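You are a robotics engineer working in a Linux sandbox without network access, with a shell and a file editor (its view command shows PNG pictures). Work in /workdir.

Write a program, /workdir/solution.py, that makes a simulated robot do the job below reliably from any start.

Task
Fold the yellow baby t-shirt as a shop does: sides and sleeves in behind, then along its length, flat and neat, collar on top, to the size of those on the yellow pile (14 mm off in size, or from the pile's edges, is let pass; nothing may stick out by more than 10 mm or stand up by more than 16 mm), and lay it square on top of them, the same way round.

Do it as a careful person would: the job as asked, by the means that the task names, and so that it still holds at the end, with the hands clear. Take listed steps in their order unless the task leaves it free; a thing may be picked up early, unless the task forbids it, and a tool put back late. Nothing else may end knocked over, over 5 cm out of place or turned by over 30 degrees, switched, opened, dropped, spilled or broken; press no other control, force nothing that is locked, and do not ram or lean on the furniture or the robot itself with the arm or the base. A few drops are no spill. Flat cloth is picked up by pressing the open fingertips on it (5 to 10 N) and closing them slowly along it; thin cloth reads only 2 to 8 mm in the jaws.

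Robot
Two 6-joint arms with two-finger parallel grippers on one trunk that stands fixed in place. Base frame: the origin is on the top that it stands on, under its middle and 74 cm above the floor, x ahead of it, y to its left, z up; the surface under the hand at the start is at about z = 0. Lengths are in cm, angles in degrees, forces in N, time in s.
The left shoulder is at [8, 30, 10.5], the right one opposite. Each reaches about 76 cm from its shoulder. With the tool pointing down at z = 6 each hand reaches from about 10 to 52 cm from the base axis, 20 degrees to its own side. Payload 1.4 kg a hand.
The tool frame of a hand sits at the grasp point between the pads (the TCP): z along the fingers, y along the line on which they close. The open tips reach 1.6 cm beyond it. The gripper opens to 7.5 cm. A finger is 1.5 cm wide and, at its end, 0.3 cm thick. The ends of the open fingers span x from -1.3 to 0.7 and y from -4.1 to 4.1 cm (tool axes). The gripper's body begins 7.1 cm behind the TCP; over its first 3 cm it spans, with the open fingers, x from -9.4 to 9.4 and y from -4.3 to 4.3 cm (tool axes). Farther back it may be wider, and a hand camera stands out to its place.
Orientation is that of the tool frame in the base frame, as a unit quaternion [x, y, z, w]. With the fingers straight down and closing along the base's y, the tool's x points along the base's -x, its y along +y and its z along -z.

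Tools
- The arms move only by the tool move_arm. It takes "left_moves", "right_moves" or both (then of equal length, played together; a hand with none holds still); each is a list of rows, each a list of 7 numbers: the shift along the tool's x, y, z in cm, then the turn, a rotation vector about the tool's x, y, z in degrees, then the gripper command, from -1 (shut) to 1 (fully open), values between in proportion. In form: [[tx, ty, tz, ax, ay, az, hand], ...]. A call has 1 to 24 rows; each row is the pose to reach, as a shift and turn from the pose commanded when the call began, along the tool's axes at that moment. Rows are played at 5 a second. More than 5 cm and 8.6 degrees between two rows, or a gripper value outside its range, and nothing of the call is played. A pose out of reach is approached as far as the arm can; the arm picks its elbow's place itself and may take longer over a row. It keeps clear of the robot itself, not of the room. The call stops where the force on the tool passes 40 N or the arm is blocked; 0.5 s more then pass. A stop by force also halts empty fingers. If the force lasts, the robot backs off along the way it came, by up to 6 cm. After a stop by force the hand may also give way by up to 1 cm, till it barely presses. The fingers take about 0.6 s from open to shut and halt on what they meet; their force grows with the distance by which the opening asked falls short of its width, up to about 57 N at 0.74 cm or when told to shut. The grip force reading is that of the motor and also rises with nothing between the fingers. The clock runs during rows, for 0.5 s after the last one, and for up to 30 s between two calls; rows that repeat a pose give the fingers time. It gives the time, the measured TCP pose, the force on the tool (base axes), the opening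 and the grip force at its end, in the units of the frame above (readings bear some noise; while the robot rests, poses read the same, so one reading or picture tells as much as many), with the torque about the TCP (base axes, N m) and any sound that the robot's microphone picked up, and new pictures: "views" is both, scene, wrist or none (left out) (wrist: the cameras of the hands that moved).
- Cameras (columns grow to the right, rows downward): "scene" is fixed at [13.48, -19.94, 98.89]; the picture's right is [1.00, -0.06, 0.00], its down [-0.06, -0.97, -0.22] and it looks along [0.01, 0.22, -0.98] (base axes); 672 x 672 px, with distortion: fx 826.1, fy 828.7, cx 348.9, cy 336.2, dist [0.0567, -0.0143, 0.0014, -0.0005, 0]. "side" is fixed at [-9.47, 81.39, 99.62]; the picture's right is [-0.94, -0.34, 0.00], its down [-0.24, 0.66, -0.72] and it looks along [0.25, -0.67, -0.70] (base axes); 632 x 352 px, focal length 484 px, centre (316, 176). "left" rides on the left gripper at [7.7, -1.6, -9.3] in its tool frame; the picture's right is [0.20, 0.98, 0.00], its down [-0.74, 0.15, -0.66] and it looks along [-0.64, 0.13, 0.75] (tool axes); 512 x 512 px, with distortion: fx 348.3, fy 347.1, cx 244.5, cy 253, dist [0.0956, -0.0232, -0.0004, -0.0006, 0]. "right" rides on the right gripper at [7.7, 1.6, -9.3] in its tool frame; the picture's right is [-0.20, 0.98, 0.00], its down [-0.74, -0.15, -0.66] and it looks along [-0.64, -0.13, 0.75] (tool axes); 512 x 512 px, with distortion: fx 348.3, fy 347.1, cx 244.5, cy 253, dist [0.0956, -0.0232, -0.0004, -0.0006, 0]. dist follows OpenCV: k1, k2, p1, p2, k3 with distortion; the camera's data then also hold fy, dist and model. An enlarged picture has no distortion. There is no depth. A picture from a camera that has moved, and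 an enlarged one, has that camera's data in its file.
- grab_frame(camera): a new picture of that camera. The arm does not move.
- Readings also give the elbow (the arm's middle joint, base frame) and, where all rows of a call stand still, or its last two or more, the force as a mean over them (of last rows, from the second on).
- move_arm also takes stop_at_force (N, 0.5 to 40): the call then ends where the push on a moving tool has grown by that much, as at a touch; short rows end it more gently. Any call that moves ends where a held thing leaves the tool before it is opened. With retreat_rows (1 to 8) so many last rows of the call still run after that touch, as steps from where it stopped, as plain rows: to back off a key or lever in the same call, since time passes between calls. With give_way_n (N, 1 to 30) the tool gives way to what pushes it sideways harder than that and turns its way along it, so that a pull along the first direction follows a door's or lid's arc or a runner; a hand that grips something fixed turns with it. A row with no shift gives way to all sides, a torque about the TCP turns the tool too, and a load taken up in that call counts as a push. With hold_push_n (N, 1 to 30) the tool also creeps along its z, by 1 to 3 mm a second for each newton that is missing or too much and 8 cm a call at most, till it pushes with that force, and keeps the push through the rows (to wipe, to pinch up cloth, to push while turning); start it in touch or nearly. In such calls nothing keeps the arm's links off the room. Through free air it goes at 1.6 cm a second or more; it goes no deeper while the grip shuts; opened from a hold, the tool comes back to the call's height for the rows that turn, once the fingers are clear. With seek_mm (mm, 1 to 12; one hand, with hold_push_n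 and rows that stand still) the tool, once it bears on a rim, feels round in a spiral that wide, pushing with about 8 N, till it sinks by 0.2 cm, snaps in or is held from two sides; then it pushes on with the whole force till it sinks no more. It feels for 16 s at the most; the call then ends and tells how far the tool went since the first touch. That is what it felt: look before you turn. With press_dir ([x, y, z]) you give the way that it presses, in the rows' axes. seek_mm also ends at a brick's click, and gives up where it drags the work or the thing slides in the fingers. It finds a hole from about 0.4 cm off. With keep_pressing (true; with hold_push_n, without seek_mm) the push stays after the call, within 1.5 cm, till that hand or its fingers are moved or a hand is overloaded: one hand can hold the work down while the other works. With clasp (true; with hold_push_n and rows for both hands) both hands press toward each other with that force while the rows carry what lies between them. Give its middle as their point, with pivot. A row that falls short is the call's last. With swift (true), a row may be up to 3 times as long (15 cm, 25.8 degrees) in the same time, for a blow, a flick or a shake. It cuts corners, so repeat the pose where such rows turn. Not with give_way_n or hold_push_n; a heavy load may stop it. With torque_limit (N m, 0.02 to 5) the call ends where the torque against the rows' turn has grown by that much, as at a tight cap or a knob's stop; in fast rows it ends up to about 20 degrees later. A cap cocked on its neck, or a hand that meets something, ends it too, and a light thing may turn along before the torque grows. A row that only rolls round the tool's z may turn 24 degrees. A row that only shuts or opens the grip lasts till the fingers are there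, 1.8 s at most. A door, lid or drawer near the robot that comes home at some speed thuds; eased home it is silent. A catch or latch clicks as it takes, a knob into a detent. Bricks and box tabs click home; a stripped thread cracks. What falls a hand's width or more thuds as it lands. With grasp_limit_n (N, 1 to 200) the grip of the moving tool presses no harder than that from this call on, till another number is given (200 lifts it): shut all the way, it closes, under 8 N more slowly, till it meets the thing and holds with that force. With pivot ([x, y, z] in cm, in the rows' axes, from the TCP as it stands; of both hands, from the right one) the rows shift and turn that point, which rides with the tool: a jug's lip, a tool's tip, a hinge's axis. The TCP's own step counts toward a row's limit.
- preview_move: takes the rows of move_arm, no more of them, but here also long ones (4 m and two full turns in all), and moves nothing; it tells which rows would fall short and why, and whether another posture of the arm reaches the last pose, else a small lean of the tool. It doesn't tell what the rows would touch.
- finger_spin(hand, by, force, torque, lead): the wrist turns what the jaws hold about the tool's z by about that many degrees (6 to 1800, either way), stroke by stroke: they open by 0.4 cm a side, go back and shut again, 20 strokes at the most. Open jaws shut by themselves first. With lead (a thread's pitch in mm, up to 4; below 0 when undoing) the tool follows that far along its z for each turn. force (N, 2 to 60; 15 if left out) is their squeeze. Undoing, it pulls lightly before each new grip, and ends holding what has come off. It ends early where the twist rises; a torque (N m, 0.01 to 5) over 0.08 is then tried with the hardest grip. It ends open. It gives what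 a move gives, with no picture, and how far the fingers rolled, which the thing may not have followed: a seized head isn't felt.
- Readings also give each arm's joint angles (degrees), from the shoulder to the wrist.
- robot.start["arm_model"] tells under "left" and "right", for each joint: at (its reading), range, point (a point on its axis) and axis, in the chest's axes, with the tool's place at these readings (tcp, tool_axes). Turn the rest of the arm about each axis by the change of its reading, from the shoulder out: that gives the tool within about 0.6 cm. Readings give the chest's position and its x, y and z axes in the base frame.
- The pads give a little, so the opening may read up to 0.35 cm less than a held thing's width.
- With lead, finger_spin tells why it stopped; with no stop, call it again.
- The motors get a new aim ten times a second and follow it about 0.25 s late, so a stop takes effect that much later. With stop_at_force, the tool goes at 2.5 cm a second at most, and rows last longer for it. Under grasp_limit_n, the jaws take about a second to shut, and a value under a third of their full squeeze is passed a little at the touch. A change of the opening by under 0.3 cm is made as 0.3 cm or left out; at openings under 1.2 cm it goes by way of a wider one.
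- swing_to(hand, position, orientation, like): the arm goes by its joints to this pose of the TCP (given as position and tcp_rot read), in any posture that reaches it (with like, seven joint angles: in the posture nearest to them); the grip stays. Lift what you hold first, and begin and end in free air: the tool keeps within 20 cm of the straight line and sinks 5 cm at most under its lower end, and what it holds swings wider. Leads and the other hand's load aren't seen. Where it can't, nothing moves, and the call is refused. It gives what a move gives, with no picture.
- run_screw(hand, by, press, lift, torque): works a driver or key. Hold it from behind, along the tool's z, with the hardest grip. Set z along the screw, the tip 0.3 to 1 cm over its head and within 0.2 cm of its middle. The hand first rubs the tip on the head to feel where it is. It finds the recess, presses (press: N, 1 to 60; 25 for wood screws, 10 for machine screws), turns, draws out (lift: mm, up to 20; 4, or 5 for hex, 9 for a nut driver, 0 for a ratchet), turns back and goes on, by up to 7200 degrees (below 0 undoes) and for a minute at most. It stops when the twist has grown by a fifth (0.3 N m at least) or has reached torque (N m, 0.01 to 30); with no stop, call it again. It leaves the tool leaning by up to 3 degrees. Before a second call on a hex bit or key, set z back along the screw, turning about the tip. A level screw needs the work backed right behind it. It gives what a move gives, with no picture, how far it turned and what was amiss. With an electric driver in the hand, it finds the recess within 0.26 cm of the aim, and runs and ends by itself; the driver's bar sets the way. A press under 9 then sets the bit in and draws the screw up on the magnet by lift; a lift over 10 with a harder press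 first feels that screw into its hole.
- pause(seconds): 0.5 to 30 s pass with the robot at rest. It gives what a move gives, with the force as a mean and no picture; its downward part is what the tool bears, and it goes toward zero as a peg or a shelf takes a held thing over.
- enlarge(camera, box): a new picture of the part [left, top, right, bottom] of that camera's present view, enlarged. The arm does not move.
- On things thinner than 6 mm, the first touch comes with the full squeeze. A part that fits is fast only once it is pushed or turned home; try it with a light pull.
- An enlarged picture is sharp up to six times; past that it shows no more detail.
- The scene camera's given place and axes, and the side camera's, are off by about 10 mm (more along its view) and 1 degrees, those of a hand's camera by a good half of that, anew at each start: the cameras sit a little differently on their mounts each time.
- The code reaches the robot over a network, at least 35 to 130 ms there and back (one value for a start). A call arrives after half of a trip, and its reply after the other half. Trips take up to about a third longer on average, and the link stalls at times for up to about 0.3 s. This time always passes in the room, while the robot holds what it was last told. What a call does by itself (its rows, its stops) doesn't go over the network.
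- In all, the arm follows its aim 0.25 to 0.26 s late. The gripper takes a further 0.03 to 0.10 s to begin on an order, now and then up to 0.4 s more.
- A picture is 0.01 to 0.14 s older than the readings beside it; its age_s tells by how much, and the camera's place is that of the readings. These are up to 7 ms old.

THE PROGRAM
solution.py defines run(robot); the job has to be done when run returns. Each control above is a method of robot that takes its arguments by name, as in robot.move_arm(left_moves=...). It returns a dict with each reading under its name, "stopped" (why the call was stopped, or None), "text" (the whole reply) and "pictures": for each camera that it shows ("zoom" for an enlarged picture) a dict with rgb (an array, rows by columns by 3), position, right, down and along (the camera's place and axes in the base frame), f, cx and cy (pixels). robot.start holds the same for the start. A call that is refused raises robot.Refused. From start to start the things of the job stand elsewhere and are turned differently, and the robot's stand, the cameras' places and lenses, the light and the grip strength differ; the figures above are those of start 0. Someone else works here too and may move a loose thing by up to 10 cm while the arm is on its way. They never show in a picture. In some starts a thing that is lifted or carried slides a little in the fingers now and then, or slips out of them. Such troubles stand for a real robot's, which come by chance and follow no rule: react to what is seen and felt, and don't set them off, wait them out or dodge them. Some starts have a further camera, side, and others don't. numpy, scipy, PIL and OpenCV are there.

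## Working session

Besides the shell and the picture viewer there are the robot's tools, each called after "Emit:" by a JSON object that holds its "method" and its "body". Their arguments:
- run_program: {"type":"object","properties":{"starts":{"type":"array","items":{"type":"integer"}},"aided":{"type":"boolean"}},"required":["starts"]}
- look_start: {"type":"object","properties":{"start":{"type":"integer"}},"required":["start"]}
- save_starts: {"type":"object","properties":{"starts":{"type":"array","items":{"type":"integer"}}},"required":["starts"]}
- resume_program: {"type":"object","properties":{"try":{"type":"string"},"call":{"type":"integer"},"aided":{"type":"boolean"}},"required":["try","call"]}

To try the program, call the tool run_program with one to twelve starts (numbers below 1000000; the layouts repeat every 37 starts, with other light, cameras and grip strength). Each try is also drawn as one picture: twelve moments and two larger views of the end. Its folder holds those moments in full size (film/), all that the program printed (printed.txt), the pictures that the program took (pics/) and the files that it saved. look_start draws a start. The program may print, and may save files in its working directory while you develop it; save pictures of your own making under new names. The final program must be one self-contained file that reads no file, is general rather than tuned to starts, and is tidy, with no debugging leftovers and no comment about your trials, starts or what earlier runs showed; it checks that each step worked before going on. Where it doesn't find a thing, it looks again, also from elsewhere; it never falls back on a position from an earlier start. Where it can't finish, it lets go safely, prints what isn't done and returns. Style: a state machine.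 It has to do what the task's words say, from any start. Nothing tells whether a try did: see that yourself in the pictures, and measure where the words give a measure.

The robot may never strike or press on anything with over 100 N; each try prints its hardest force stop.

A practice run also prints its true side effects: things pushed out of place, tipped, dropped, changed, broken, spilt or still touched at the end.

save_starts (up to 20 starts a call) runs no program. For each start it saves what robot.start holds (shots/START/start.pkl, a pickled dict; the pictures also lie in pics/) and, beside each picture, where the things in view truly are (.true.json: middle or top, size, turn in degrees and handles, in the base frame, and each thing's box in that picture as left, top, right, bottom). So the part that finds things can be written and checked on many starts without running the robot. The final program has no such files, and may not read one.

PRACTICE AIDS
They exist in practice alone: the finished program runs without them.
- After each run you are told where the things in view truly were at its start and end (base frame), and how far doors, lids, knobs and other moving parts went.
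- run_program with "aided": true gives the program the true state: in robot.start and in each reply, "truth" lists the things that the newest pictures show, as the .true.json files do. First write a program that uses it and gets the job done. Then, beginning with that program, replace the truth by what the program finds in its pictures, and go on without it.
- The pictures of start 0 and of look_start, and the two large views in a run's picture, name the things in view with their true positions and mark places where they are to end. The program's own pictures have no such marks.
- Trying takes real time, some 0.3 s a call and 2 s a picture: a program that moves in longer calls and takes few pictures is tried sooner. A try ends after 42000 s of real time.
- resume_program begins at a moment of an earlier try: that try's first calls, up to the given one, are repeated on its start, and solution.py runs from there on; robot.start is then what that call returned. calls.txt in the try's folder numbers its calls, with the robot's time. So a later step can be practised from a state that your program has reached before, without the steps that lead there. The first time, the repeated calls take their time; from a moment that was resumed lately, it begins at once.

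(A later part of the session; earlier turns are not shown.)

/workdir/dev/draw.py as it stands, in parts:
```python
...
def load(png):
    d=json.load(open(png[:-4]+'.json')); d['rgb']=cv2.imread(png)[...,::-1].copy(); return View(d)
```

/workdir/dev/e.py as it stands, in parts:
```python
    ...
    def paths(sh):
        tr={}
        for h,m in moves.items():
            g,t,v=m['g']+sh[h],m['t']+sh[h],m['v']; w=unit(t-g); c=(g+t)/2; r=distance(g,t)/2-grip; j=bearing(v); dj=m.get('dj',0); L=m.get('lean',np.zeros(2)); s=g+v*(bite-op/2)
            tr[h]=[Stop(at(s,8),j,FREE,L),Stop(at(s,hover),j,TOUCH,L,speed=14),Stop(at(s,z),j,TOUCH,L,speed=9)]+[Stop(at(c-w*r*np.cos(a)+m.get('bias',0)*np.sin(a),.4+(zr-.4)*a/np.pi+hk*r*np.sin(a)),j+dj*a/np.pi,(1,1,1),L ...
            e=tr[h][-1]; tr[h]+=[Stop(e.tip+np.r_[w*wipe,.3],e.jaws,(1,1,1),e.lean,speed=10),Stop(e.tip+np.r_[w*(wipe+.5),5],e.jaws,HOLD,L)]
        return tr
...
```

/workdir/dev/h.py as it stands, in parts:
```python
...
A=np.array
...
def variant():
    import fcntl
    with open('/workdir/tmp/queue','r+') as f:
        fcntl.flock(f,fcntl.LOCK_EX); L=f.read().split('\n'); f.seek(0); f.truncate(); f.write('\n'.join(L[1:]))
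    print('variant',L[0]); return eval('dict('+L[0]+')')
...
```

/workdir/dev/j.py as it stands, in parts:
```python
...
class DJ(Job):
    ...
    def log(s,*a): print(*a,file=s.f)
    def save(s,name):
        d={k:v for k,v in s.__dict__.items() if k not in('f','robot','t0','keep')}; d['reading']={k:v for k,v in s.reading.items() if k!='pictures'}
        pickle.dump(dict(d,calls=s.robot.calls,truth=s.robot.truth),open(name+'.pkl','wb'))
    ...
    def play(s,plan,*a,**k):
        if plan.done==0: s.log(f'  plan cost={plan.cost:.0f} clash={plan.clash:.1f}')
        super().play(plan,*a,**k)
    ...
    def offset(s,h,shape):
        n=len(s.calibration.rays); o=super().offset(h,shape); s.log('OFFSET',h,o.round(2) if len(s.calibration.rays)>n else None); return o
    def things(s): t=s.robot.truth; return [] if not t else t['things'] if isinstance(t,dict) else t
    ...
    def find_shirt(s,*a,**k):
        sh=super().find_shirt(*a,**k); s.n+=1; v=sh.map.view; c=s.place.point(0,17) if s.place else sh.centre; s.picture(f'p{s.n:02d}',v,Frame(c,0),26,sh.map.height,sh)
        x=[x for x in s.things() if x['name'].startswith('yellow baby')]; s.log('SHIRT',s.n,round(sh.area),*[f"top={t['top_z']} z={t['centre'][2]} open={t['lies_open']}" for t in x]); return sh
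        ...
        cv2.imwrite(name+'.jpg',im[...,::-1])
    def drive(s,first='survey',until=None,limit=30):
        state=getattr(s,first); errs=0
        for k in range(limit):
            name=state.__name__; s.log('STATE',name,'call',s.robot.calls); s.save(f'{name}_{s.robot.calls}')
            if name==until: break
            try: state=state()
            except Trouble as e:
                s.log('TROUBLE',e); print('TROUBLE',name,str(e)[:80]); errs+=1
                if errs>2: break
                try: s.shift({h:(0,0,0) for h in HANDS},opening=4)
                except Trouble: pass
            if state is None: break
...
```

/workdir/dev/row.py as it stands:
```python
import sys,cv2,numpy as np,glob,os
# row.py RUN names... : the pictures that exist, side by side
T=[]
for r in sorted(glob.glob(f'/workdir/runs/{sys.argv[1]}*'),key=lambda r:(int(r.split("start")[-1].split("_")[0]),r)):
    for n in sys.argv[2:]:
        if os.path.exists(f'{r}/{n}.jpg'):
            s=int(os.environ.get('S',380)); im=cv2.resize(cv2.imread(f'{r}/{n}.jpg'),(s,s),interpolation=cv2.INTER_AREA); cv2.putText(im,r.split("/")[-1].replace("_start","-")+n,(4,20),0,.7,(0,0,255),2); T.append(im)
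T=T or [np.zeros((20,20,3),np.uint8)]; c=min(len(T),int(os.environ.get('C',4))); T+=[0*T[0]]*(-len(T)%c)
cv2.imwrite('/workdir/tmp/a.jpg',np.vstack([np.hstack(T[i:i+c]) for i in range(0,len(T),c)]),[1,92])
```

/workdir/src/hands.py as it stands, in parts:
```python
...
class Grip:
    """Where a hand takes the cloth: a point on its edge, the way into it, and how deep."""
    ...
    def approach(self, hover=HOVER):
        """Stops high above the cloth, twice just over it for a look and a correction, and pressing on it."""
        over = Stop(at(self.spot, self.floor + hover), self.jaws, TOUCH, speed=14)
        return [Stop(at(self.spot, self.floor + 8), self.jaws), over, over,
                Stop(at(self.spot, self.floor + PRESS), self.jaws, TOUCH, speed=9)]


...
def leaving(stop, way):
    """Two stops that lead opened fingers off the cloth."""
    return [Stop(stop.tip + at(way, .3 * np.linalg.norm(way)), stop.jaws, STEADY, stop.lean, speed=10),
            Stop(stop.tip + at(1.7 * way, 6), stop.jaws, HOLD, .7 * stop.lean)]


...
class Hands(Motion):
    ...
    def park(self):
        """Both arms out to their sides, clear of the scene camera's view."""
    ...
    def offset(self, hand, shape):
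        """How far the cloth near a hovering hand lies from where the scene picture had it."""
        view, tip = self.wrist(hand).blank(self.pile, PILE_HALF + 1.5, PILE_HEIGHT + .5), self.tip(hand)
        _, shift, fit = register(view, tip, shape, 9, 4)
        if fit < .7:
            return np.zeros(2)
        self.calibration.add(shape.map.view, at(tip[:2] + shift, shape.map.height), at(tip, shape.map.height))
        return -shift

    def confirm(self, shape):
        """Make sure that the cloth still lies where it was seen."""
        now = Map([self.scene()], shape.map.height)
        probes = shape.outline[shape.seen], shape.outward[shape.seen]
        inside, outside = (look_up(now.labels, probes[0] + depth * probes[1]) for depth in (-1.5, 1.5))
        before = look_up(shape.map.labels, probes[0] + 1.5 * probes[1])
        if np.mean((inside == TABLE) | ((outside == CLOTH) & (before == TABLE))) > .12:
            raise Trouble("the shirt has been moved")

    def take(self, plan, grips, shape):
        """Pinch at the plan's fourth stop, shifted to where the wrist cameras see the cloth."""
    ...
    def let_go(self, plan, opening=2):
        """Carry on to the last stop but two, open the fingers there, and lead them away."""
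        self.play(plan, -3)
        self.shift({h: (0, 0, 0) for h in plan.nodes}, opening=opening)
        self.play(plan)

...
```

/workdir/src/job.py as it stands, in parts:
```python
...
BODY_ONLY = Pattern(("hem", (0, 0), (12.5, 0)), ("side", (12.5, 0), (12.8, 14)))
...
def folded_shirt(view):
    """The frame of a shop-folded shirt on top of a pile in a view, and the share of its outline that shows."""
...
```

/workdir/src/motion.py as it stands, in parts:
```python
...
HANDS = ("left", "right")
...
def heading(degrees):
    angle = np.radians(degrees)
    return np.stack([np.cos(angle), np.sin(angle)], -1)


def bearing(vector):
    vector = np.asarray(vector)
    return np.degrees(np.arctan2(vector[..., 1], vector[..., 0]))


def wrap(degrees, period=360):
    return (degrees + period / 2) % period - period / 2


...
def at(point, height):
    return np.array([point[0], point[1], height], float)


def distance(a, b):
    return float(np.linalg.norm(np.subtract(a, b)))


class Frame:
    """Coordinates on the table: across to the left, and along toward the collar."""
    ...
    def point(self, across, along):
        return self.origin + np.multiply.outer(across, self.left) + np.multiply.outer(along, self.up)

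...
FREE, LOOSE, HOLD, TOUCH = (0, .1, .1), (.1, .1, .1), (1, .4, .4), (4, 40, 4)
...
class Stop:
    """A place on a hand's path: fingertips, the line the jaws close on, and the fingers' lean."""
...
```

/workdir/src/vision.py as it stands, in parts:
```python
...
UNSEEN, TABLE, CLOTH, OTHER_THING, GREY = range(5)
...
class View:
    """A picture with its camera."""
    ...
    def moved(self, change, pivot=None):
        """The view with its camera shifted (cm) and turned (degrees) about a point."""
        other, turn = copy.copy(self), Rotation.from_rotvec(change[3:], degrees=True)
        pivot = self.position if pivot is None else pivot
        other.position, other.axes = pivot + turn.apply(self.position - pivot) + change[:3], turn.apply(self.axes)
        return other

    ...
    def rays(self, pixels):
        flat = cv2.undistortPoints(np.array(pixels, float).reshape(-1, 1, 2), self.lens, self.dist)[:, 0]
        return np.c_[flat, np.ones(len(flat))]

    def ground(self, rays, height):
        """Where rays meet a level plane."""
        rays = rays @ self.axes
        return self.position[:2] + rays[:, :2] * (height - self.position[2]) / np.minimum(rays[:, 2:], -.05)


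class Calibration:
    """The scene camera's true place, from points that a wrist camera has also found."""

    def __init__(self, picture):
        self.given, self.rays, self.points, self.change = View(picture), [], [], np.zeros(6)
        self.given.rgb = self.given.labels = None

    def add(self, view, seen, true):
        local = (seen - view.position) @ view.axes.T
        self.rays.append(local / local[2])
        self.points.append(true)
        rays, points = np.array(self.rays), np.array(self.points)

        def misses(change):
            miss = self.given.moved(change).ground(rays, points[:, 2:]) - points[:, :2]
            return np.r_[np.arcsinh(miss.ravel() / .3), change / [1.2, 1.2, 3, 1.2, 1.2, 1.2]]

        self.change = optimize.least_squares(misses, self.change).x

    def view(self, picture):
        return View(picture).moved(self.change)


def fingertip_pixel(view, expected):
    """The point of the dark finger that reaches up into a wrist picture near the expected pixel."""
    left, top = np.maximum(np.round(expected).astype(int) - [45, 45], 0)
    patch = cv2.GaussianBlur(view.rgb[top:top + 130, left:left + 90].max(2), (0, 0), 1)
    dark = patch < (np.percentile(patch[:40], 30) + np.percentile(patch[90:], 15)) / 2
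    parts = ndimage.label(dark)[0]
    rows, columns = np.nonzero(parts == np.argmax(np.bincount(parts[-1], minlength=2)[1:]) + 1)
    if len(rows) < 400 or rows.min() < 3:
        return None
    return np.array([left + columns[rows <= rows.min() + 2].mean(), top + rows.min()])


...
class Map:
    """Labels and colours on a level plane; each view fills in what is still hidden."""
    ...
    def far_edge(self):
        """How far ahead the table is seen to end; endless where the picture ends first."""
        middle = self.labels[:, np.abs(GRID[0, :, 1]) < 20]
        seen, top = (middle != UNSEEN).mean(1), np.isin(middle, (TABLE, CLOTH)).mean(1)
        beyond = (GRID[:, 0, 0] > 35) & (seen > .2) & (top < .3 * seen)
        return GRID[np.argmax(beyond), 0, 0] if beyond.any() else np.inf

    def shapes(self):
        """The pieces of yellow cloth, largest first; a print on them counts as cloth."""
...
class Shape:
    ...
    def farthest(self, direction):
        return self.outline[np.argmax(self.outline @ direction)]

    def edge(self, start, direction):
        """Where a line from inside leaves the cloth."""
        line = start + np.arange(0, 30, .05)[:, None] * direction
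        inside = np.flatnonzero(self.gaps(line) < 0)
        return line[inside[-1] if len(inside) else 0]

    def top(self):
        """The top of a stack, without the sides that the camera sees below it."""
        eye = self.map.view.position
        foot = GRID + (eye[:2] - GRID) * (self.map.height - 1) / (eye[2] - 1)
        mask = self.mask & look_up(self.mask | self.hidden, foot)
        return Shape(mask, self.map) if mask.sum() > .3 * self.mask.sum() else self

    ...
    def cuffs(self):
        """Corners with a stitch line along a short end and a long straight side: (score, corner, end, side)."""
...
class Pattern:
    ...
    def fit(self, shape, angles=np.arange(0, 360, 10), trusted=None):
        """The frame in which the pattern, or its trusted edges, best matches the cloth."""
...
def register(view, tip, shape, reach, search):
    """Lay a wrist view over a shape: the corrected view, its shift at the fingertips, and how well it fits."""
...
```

View /workdir/tmp/a.jpg

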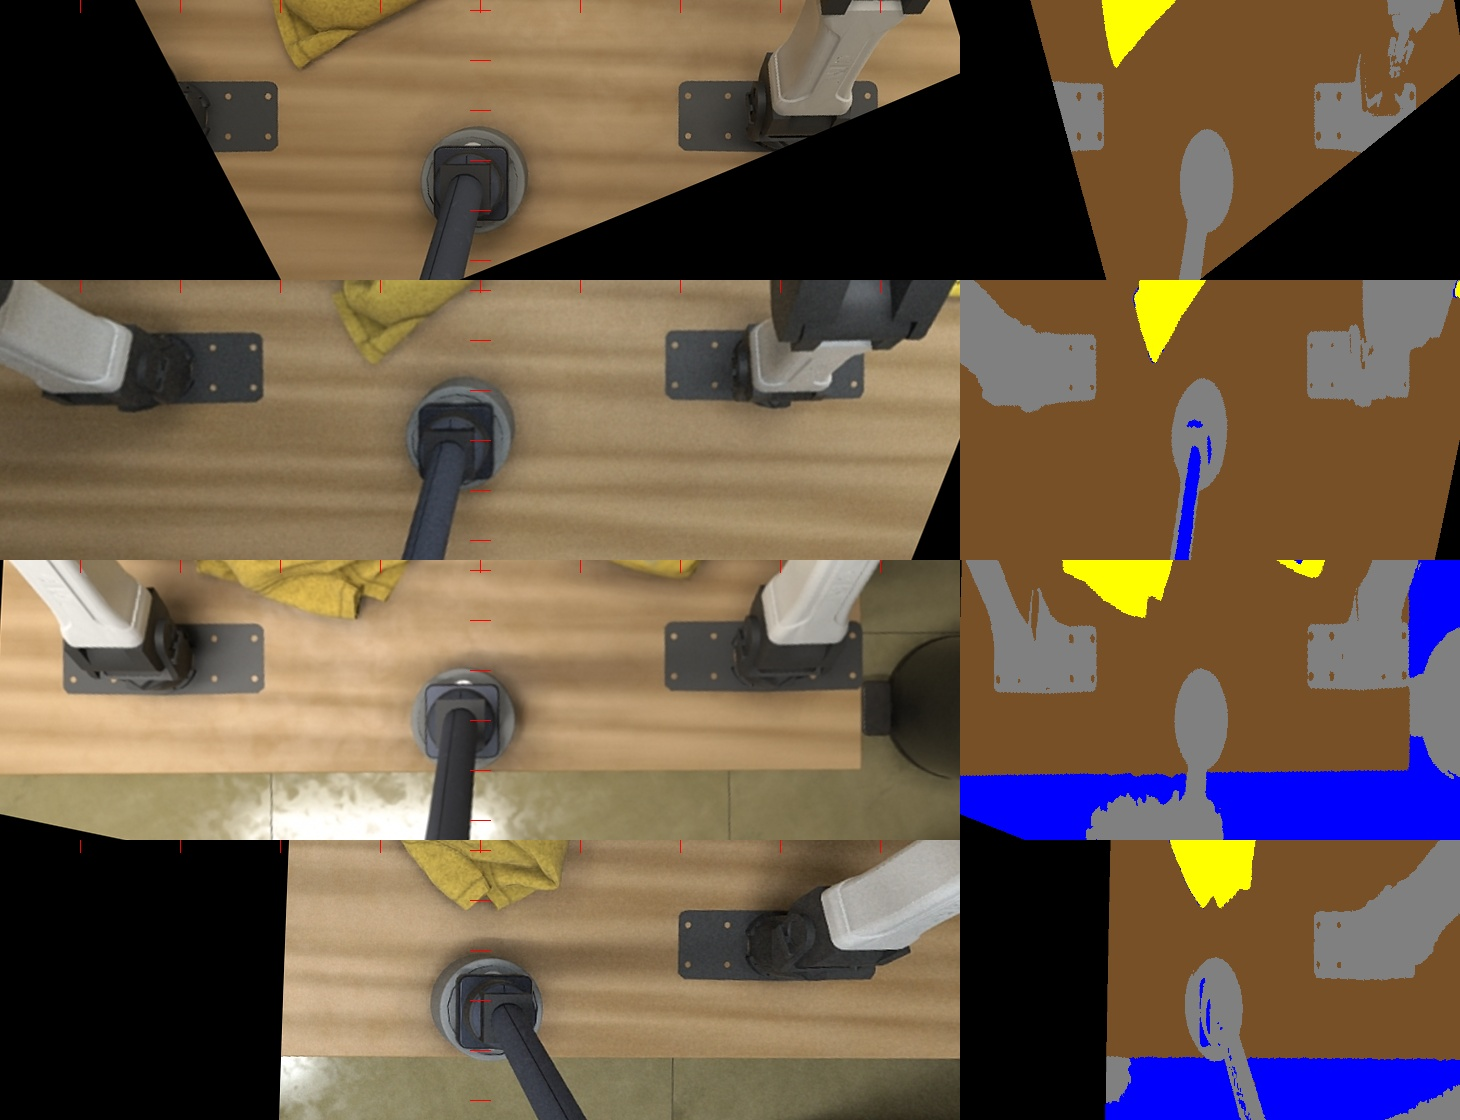

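```bash
cd /workdir && python3 - <<'E'
s=open('src/vision.py').read()
old=s[s.index("class Calibration:"):s.index("def fingertip_pixel")]
new='''def footprint():
    """Points and outward normals on the outlines of the robot's pole foot and arm plates."""
    marks = [(*at(5.25 * way, .6), *way) for way in heading(np.arange(-110, 111, 10))]
    for sign in (1, -1):
        for end in (10, -10):
            marks += [(6 + x, sign * 30 + end, .2, 0, np.sign(end)) for x in np.linspace(-2.5, 2.5, 9)]
            marks += [(6 + 3.4 * x, sign * 30 + share * end, .2, x, 0)
                      for x in (1, -1) for share in np.linspace(.55, .9, 6)]
    marks = np.array(marks)
    return marks[:, :3], np.c_[marks[:, 3:], np.zeros(len(marks))]


class Calibration:
    """The scene camera's true place, from the robot's feet and from points that a wrist camera has found."""

    def __init__(self, picture):
        self.given, self.rays, self.points = View(picture), [], []
        grey = ndimage.binary_closing(self.given.labels == GREY, iterations=4, border_value=1)
        self.gap = np.where(grey, .5 - ndimage.distance_transform_edt(grey), ndimage.distance_transform_edt(~grey) - .5)
        marks, normals = footprint()
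        shifts = np.stack(np.meshgrid(*[np.arange(-6, 6.1, .3)] * 2, [0]), -1).reshape(-1, 1, 3)
        on_edge = ((self.gaps(self.given, marks + .7 * normals - shifts) > 0)
                   & (self.gaps(self.given, marks - .7 * normals - shifts) < 0))
        self.change = np.r_[shifts[np.argmax(on_edge.sum(1)), 0], 0, 0, 0]
        for _ in range(3):
            view = self.given.moved(self.change)
            self.marks = marks[(self.gaps(view, marks + .9 * normals) > 0) & (self.gaps(view, marks - .9 * normals) < 0)]
            self.solve()

    def gaps(self, view, points):
        """Pixels from the edge of something grey, below zero on it."""
        pixels = np.moveaxis(view.pixels(points)[..., ::-1], -1, 0)
        return ndimage.map_coordinates(self.gap, pixels, order=1)

    def solve(self):
        def misses(change):
            view = self.given.moved(change)
            sightings = [view.ground(ray[None], point[2])[0] - point[:2] for ray, point in zip(self.rays, self.points)]
            return np.r_[np.arcsinh(self.gaps(view, self.marks)) / 2, np.arcsinh(np.ravel(sightings) / .4),
                         change / [1.2, 1.2, 3, 1.2, 1.2, 1.2]]

        self.change = optimize.least_squares(misses, self.change).x

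    def add(self, view, seen, true):
        local = (seen - view.position) @ view.axes.T
        self.rays.append(local / local[2])
        self.points.append(true)
        self.solve()

    def view(self, picture):
        return View(picture).moved(self.change)


'''
open('src/vision.py','w').write(s.replace(old,new))
E
cat > tmp/t6.py <<'E'
import sys,pickle,json,glob,time; sys.path[:0]=['/workdir/src']
from job import *
E=[];P=[];R=[]
for k in range(40):
    pic=pickle.load(open(f'shots/{k}/start.pkl','rb'))['pictures']['scene']; t=json.load(open(f'shots/{k}/pics/000_scene.true.json'))['things']
    t0=time.time(); C=Calibration(pic); dt=time.time()-t0; out=[]
    sh=[x for x in t if x['name'].startswith('yellow')][0]; c=np.array(sh['own_corners'][2][:2]); row=[]
    for v in (View(pic),C.view(pic)):
        m=Map([v]); s=min(m.shapes(),key=lambda s:distance(s.centre,sh['centre'][:2])); q=min(s.cuffs(),key=lambda f:distance(f[1],c)-2*f[0])[1]
        F=Frame(c,bearing(c-np.array(sh['own_corners'][3][:2]))); row.append(F.local(q))
    f,shown=folded_shirt(C.view(pic)); top=[x for x in t if x['name'].startswith('folded') and x['centre'][2]>4]
    if f and shown>.8 and top: G=Frame(top[0]['centre'][:2],top[0]['yaw']+90); P.append(np.r_[G.local(f.origin),wrap(f.angle-G.angle)])
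    E.append(row); g=C.gaps(C.view(pic),C.marks); R+=list(zip(map(tuple,C.marks.round(1)),g))
    print(k,len(C.marks),row[1].round(1),round(m.far_edge()) if m.far_edge()<99 else '-',end=' | ')
E=np.array(E); print(dt,'\n',np.median(E,0).round(2),E.std(0).round(2)); P=np.array(P); print(len(P),P.mean(0).round(2),P.std(0).round(2))
M=np.array([r[0] for r in R]);g=np.array([r[1] for r in R])
for n,m in dict(pole_front=(abs(M[:,1])<3),pole_side=(abs(M[:,1])<6)&(abs(M[:,1])>4),inner=abs(M[:,1])==20,outer=abs(M[:,1])==40,front=(M[:,0]>9),back=(M[:,0]<3)&(abs(M[:,1])>20)).items(): print(n,m.sum(),np.median(g[m]).round(2),end='; ')
E
python3 tmp/t6.py
```

```text
0 78 [-1.6 -0. ] - | 1 70 [-1.7  0.3] 45 | 2 85 [-1.6  0.5] - | 3 69 [-1.6  0.2] 50 | 4 80 [-1.7  0.2] - | 5 81 [-1.5  0.4] 45 | 6 87 [-1.7  0.1] 50 | 7 80 [-1.9  0.2] 46 | 8 64 [-1.5  0.6] 50 | 9 86 [-1.5  0.3] 51 | 10 84 [-1.4  0.3] 45 | 11 65 [-1.5  0.5] 50 | 12 93 [-1.6  0.3] - | 13 80 [-1.5  0.2] 46 | 14 77 [-1.7  0.4] 50 | 15 74 [-1.5  0.1] 50 | 16 79 [-1.6  0.2] - | 17 64 [-1.6  0.4] - | 18 41 [-1.8 -0. ] 51 | 19 67 [-1.6  0.4] 50 | 20 95 [-1.6  0.4] - | 21 83 [-1.4  0.6] 46 | 22 90 [-1.5  0.2] 45 | 23 81 [-1.7  0.2] 45 | 24 71 [-1.9  0.4] 45 | 25 92 [-1.6  0.1] 50 | 26 57 [-1.4  0.5] - | 27 82 [-1.6  0.4] - | 28 86 [-1.8  0.4] 45 | 29 96 [-1.5  0.5] - | 30 32 [-1.5  0.5] 50 | 31 70 [-1.6  0.3] - | 32 93 [-1.6  0.2] - | 33 51 [-1.6  0.7] - | 34 78 [-1.4  0.5] - | 35 44 [ -5.5 -10.2] 45 | 36 87 [-1.8  0.2] 41 | 37 54 [-1.7  0.7] - | 38 69 [-1.8  0.3] 45 | 39 68 [-1.6  0.5] - | 0.12552952766418457 
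 [[-1.01  0.57]
 [-1.6   0.33]] [[1.66 1.53]
 [0.62 1.66]]
12 [0.03 0.25 0.95] [0.2  0.26 0.76]
pole_front 257 1.56; pole_side 472 0.37; inner 662 0.29; outer 254 0.38; front 498 -0.11; back 697 0.27; 
```

```bash
cd /workdir
python3 - <<'E'
s=open('/workdir/src/vision.py').read()
s=s.replace("marks = [(*at(5.25 * way, .6), *way)","marks = [(*at(5.2 * way - [.1, 0], .6), *way)")
s=s.replace("for end in (10, -10):","for end in (9.96, -9.96):")
open('/workdir/src/vision.py','w').write(s)
s=open('/workdir/src/hands.py').read()
old=s[s.index("        _, shift, fit = register(view"):s.index("    def confirm")]
new='''        _, shift, fit = register(view, tip, shape, 8, 1.5)
        return -shift if fit > .8 and np.linalg.norm(shift) < 1.5 else np.zeros(2)

'''
open('/workdir/src/hands.py','w').write(s.replace(old,new))
s=open('/workdir/dev/j.py').read()
s=s.replace("n=len(s.calibration.rays); o=super().offset(h,shape); s.log('OFFSET',h,o.round(2) if len(s.calibration.rays)>n else None); return o","o=super().offset(h,shape); s.log('OFFSET',h,o.round(2)); return o*getattr(s,'trust',1)")
s=s.replace("    def drive(","""    def recal(s): s.park(); s.calibration=Calibration(s.robot.grab_frame(camera='scene')['pictures']['scene'])
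    def side(s,name,c,half=25):
        try: v=View(s.robot.grab_frame(camera='side')['pictures']['side'])
        except Exception: return
        m=v.pixels(A(c,float)); r=min(170,half*v.lens[0,0]/distance(c,v.position)); m=np.clip(m,r,A(v.rgb.shape[1::-1])-r)
        cv2.imwrite(name+'.jpg',cv2.resize(s.robot.enlarge(camera='side',box=[int(x) for x in(*(m-r),*(m+r))])['pictures']['zoom']['rgb'],(500,500))[...,::-1])
    def drive(""")
open('/workdir/dev/j.py','w').write(s)
E
cat > dev/x.py <<'E'
from j import *
def hemgrips(b,shape):
    body=BODY_ONLY.fit(shape,b.place.angle+np.arange(150,211,10)); G={}
    for h in HANDS:
        outward=body.side(h)*body.left; corner=shape.farthest(outward-2*body.up)
        G[h]=Grip(shape.edge(corner-1.3*outward+3*body.up,-body.up),body.up)
    return body,G
def hang(b,H=36,extra=-2,speed=16,look=True,spread=.2,low=0):
    shape=b.find_shirt(); body,G=hemgrips(b,shape); P=b.place; paths={}
    half=distance(G['left'].point,G['right'].point)/2+spread; b.log('half',half)
    for h,g in G.items():
        a=P.side(h)*half; j=g.jaws+wrap(P.angle+180-body.angle); top=33+extra
        paths[h]=g.approach()+[Stop(at(g.held+2*body.up,7),g.jaws,HOLD,speed=16),Stop(at(g.held+6*body.up,22),g.jaws,HOLD),Stop(at(P.point(a,top-6),H),j,LOOSE),Stop(at(P.point(a,top+2),H),j,LOOSE,speed=12),Stop(at(P.point(a,top+2),H-.1),j,LOOSE,speed=.2),
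            Stop(at(P.point(a,top*.66),23-low),j,LOOSE,speed=speed),Stop(at(P.point(a,top*.33),12-low),j,HOLD,speed=speed),Stop(at(P.point(a,3),3),j,HOLD,speed=speed),Stop(at(P.point(a,1),1.2),j,HOLD,10*P.up,speed=10)]
        paths[h]+=leaving(paths[h][-1],-P.up)
    plan=b.plan(paths); b.take(plan,G,shape)
    if look: b.play(plan,8); b.side('hang',[*P.point(0,33),17])
    b.let_go(plan)
E
ls runs/075_start7/*.pkl runs/075_start27/*.pkl runs/075_start28/*.pkl runs/075_start17/*.pkl| tr '\n' ' '
cat > solution.py <<'E'
import sys; sys.path.insert(0,'/workdir/dev')
from x import *
def run(robot):
    v=variant(); b=DJ(robot,v.pop('st'))
    try: b.recal(); hang(b,**v); b.find_shirt(); b.save(f'end_{b.robot.calls}')
    except Exception: b.log(traceback.format_exc()); print('CRASH')
E
```

```text
runs/075_start17/end_39.pkl runs/075_start17/spread_10.pkl runs/075_start17/spread_13.pkl runs/075_start17/straighten_33.pkl runs/075_start17/survey_0.pkl runs/075_start17/survey_4.pkl runs/075_start17/survey_7.pkl runs/075_start17/turn_over_24.pkl runs/075_start27/end_49.pkl runs/075_start27/spread_12.pkl runs/075_start27/spread_16.pkl runs/075_start27/spread_23.pkl runs/075_start27/spread_6.pkl runs/075_start27/straighten_43.pkl runs/075_start27/survey_0.pkl runs/075_start27/survey_3.pkl runs/075_start27/turn_over_34.pkl runs/075_start28/end_35.pkl runs/075_start28/spread_6.pkl runs/075_start28/spread_9.pkl runs/075_start28/straighten_29.pkl runs/075_start28/survey_0.pkl runs/075_start28/survey_3.pkl runs/075_start28/turn_over_20.pkl runs/075_start7/end_32.pkl runs/075_start7/spread_4.pkl runs/075_start7/spread_7.pkl runs/075_start7/straighten_26.pkl runs/075_start7/survey_0.pkl runs/075_start7/turn_over_17.pkl 
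```

```bash
cd /workdir && printf "st='075_start7/turn_over_17'\nst='075_start28/turn_over_20'\nst='075_start27/turn_over_34'\n" > tmp/queue
```

```text
(no output)
```

Emit:
{"method": "resume_program", "body": {"try": "075_start7", "call": 17}}

```text
start 7: the program ran to its end; ended at 73 s after 15 calls; force stops 0; side effects: none; picture: runs/076_start7/film.png
truly, at the start (base frame, cm): yellow baby t-shirt middle [26.4, 19.8, 1.7], its own corners (two of the hem, then the upper outer ends) [[25.0, 15.7, 0.2], [28.2, 18.3, 0.2], [19.3, 27.1, 0.2], [33.9, 20.8, 1.2]], the middle of its top edge [28.5, 11.3, 0.3], 35% lying open; aloe sample pack middle [34.5, -34.5, 1.2], turned 94.0 degrees; rose sample pack middle [25.0, -34.5, 1.2], turned 85.0 degrees; camomile sample pack middle [15.5, -34.5, 1.2], turned 92.0 degrees; folded baby t-shirt middle [19.2, 50.3, 5.0], turned 103.0 degrees; folded baby t-shirt middle [18.8, 50.5, 3.0], turned 105.0 degrees; folded baby t-shirt middle [18.4, 49.7, 1.0], turned 102.0 degrees
truly, at the end (base frame, cm): yellow baby t-shirt middle [27.0, 0.9, 0.5], its own corners (two of the hem, then the upper outer ends) [[10.3, -11.9, 1.1], [10.4, 12.1, 0.6], [33.1, 18.0, 0.1], [32.9, -16.6, 0.1]], the middle of its top edge [43.2, 0.5, 0.3], 92% lying open; folded baby t-shirt middle [19.2, 50.3, 5.0], turned 103.0 degrees; folded baby t-shirt middle [18.8, 50.5, 3.0], turned 105.0 degrees; folded baby t-shirt middle [18.4, 49.7, 1.0], turned 102.0 degrees; teal sample box right front ear middle [12.4, -53.6, 0.2], turned to -0.0 degrees (shut 90.0, open 0.0); teal sample box wall top middle [25.0, -50.9, 0.2], turned to -0.0 degrees (shut 90.0, open 0.0); teal sample box inner wall middle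 [25.0, -48.2, 0.2], turned to -0.0 degrees (shut 90.0, open 0.0); teal sample box front wall middle [25.0, -53.7, 0.2], turned to -0.0 degrees (shut 90.0, open 0.0); teal sample box right side middle [12.4, -64.8, 0.2], turned to 0.0 degrees (shut 90.0, open 0.0); camomile sample pack middle [15.5, -34.5, 1.2], turned 92.0 degrees; teal sample box middle [25.0, -64.8, 0.2], turned -180.0 degrees; rose sample pack middle [25.0, -34.5, 1.2], turned 85.0 degrees; teal sample box left front ear middle [37.6, -53.6, 0.2], turned to -0.0 degrees (shut 90.0, open 0.0); aloe sample pack middle [34.5, -34.5, 1.2], turned 94.0 degrees; teal sample box left side middle [37.6, -64.8, 0.2], turned to 0.0 degrees (shut 90.0, open 0.0); teal sample box back wall middle [25.0, -76.0, 0.2], turned to -0.0 degrees (shut 90.0, open 0.0)
truly, parts that move: teal sample box inner wall turns from 90 (shut) to 0 (open) degrees: -0 at the start, -0 to -0 on the way, -0 at the end; teal sample box right front ear turns from 90 (shut) to 0 (open) degrees: -0 at the start, -0 to -0 on the way, -0 at the end; teal sample box wall top turns from 90 (shut) to 0 (open) degrees: -0 at the start, -0 to -0 on the way, -0 at the end; teal sample box front wall turns from 90 (shut) to 0 (open) degrees: -0 at the start, -0 to -0 on the way, -0 at the end; teal sample box right side turns from 90 (shut) to 0 (open) degrees: 0 at the start, 0 to 0 on the way, 0 at the end; teal sample box left front ear turns from 90 (shut) to 0 (open) degrees: -0 at the start, -0 to -0 on the way, -0 at the end; teal sample box left side turns from 90 (shut) to 0 (open) degrees: 0 at the start, 0 to 0 on the way, 0 at the end; teal sample box back wall turns from 90 (shut) to 0 (open) degrees: -0 at the start, -0 to -0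 on the way, -0 at the end
variant st='075_start7/turn_over_17'
```

Emit:
{"method": "resume_program", "body": {"try": "075_start28", "call": 20}}

```text
start 28: the program ran to its end; ended at 79 s after 16 calls; force stops 0; side effects: none; picture: runs/077_start28/film.png
truly, at the start (base frame, cm): yellow baby t-shirt middle [16.7, 2.3, 1.7], its own corners (two of the hem, then the upper outer ends) [[14.9, -1.6, 0.2], [18.4, 0.6, 0.2], [10.6, 10.4, 0.2], [24.3, 2.4, 1.2]], the middle of its top edge [17.8, -6.4, 0.3], 34% lying open; folded baby t-shirt middle [25.1, 26.4, 5.0], turned 75.0 degrees; folded baby t-shirt middle [25.2, 28.0, 3.0], turned 76.0 degrees; folded baby t-shirt middle [24.5, 27.5, 1.0], turned 74.0 degrees
truly, at the end (base frame, cm): yellow baby t-shirt middle [30.4, -3.8, 0.8], its own corners (two of the hem, then the upper outer ends) [[14.8, -15.1, 2.7], [16.6, 6.6, 1.2], [36.1, 11.8, 0.1], [38.7, -20.5, 0.1]], the middle of its top edge [45.9, -3.5, 0.2], 79% lying open; camomile sample pack middle [15.5, -54.5, 1.2], turned 92.0 degrees; rose sample pack middle [25.0, -54.5, 1.2], turned 85.0 degrees; folded baby t-shirt middle [25.3, 29.0, 5.0], turned 79.0 degrees; aloe sample pack middle [34.5, -54.5, 1.2], turned 94.0 degrees; folded baby t-shirt middle [25.3, 30.5, 3.0], turned 80.0 degrees; teal sample box inner wall middle [25.0, -68.2, 0.2], turned to -0.0 degrees (shut 90.0, open 0.0); folded baby t-shirt middle [24.6, 30.1, 1.0], turned 78.0 degrees; teal sample box wall top middle [25.0, -70.9, 0.2], turned to -0.0 degrees (shut 90.0, open 0.0); teal sample box right front ear middle [12.4, -73.6, 0.2], turned to -0.0 degrees (shut 90.0, open 0.0); teal sample box front wall middle [25.0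, -73.7, 0.2], turned to -0.0 degrees (shut 90.0, open 0.0); teal sample box left front ear middle [37.6, -73.6, 0.2], turned to -0.0 degrees (shut 90.0, open 0.0); teal sample box right side middle [12.4, -84.8, 0.2], turned to 0.0 degrees (shut 90.0, open 0.0)
truly, parts that move: teal sample box inner wall turns from 90 (shut) to 0 (open) degrees: -0 at the start, -0 to -0 on the way, -0 at the end; teal sample box right front ear turns from 90 (shut) to 0 (open) degrees: -0 at the start, -0 to -0 on the way, -0 at the end; teal sample box front wall turns from 90 (shut) to 0 (open) degrees: -0 at the start, -0 to -0 on the way, -0 at the end; teal sample box right side turns from 90 (shut) to 0 (open) degrees: 0 at the start, 0 to 0 on the way, 0 at the end; teal sample box wall top turns from 90 (shut) to 0 (open) degrees: -0 at the start, -0 to -0 on the way, -0 at the end; teal sample box left front ear turns from 90 (shut) to 0 (open) degrees: -0 at the start, -0 to -0 on the way, -0 at the end
variant st='075_start28/turn_over_20'
```

Emit:
{"method": "resume_program", "body": {"try": "075_start27", "call": 34}}

```text
start 27: the program ran to its end; ended at 104 s after 15 calls; force stops 0; side effects: tee pile was pushed out of place; picture: runs/078_start27/film.png
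truly, at the start (base frame, cm): yellow baby t-shirt middle [17.8, 2.9, 1.7], its own corners (two of the hem, then the upper outer ends) [[21.2, 5.6, 0.2], [17.1, 5.1, 0.2], [19.8, -7.1, 0.2], [11.0, 6.1, 1.2]], the middle of its top edge [20.7, 11.2, 0.3], 35% lying open; folded baby t-shirt middle [31.0, -23.9, 5.0], turned -124.0 degrees; folded baby t-shirt middle [30.6, -24.7, 3.0], turned -123.0 degrees; folded baby t-shirt middle [31.4, -24.3, 1.0], turned -125.0 degrees
truly, at the end (base frame, cm): yellow baby t-shirt middle [33.8, 4.4, 0.7], its own corners (two of the hem, then the upper outer ends) [[50.0, 18.2, 1.1], [48.7, -4.9, 1.3], [29.7, -9.9, 0.1], [30.9, 14.4, 0.1]], the middle of its top edge [17.2, 5.3, 0.6], 80% lying open; rose sample pack middle [15.0, 54.5, 1.2], turned -95.0 degrees; camomile sample pack middle [24.5, 54.5, 1.2], turned -88.0 degrees; folded baby t-shirt middle [31.0, -32.7, 5.0], turned -123.0 degrees; folded baby t-shirt middle [30.6, -33.5, 3.0], turned -122.0 degrees; folded baby t-shirt middle [31.4, -33.1, 1.0], turned -125.0 degrees
variant st='075_start27/turn_over_34'
```

```bash
cd /workdir; S=380 C=3 python3 dev/row.py '07[678]' p03 p05 hang p04 p06; for r in runs/07[678]*; do grep -E "OFFSET|PINCH|DETOUR|plan|Err|Troub|half" $r/log.txt | cut -c1-150| tr '\n' ';'; echo; done
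```

```text
  plan cost=2 clash=-1.8;half 10.608872574160657;  plan cost=23 clash=-1.3;OFFSET left [0. 0.];OFFSET right [ 0.47 -0.15];PINCH calls 1 ('l', 0.2) ('r', 0.17);  plan cost=3 clash=-1.5;
  plan cost=3 clash=-1.6;half 9.805892570295502;  plan cost=34 clash=-0.7;OFFSET left [0. 0.];OFFSET right [ 0.4  -0.49];PINCH calls 1 ('l', 0.22) ('r', 0.15);  plan cost=5 clash=-1.2;
  plan cost=3 clash=-2.7;half 10.341677143111099;  plan cost=39 clash=-1.0;OFFSET left [0.23 0.63];OFFSET right [0.11 0.05];PINCH calls 1 ('l', 0.2) ('r', 0.23);  plan cost=3 clash=-1.8;
```

View /workdir/tmp/a.jpg

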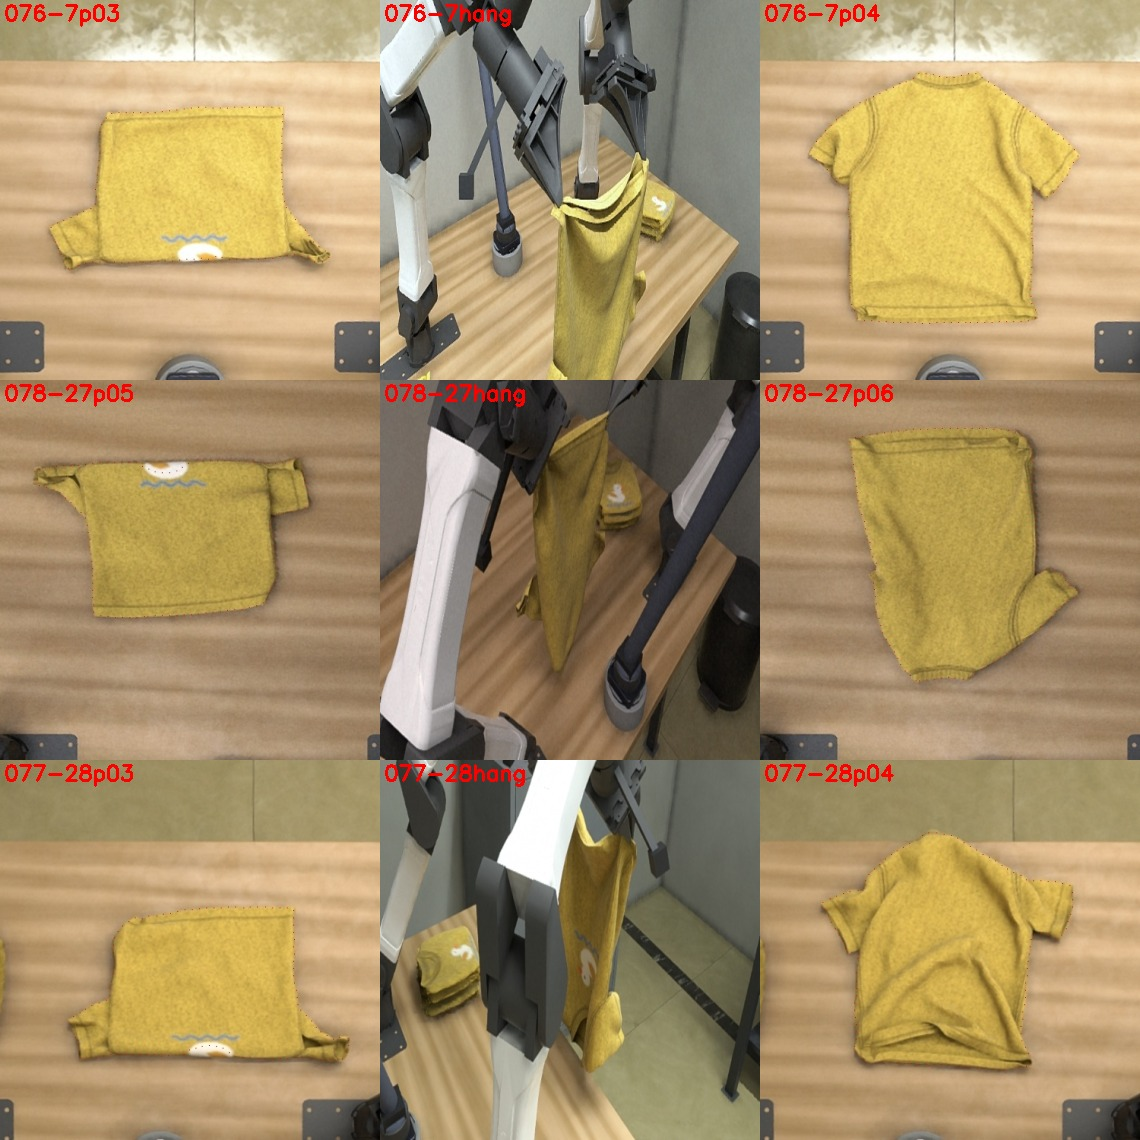

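```bash
cd /workdir
python3 - <<'E'
import sys,json,glob; sys.path[:0]=['/workdir/src']
from job import *
T=[]
for r,h in (('075_start27','left'),('075_start28','right'),('075_start17','left')):
    f=sorted(glob.glob(f'runs/{r}/pics/*_{h}.png'))[1]; T.append(cv2.resize(cv2.imread(f)[60:400,80:420],(450,450)))
cv2.imwrite('tmp/a.jpg',np.hstack(T))
E
```

```text
(no output)
```

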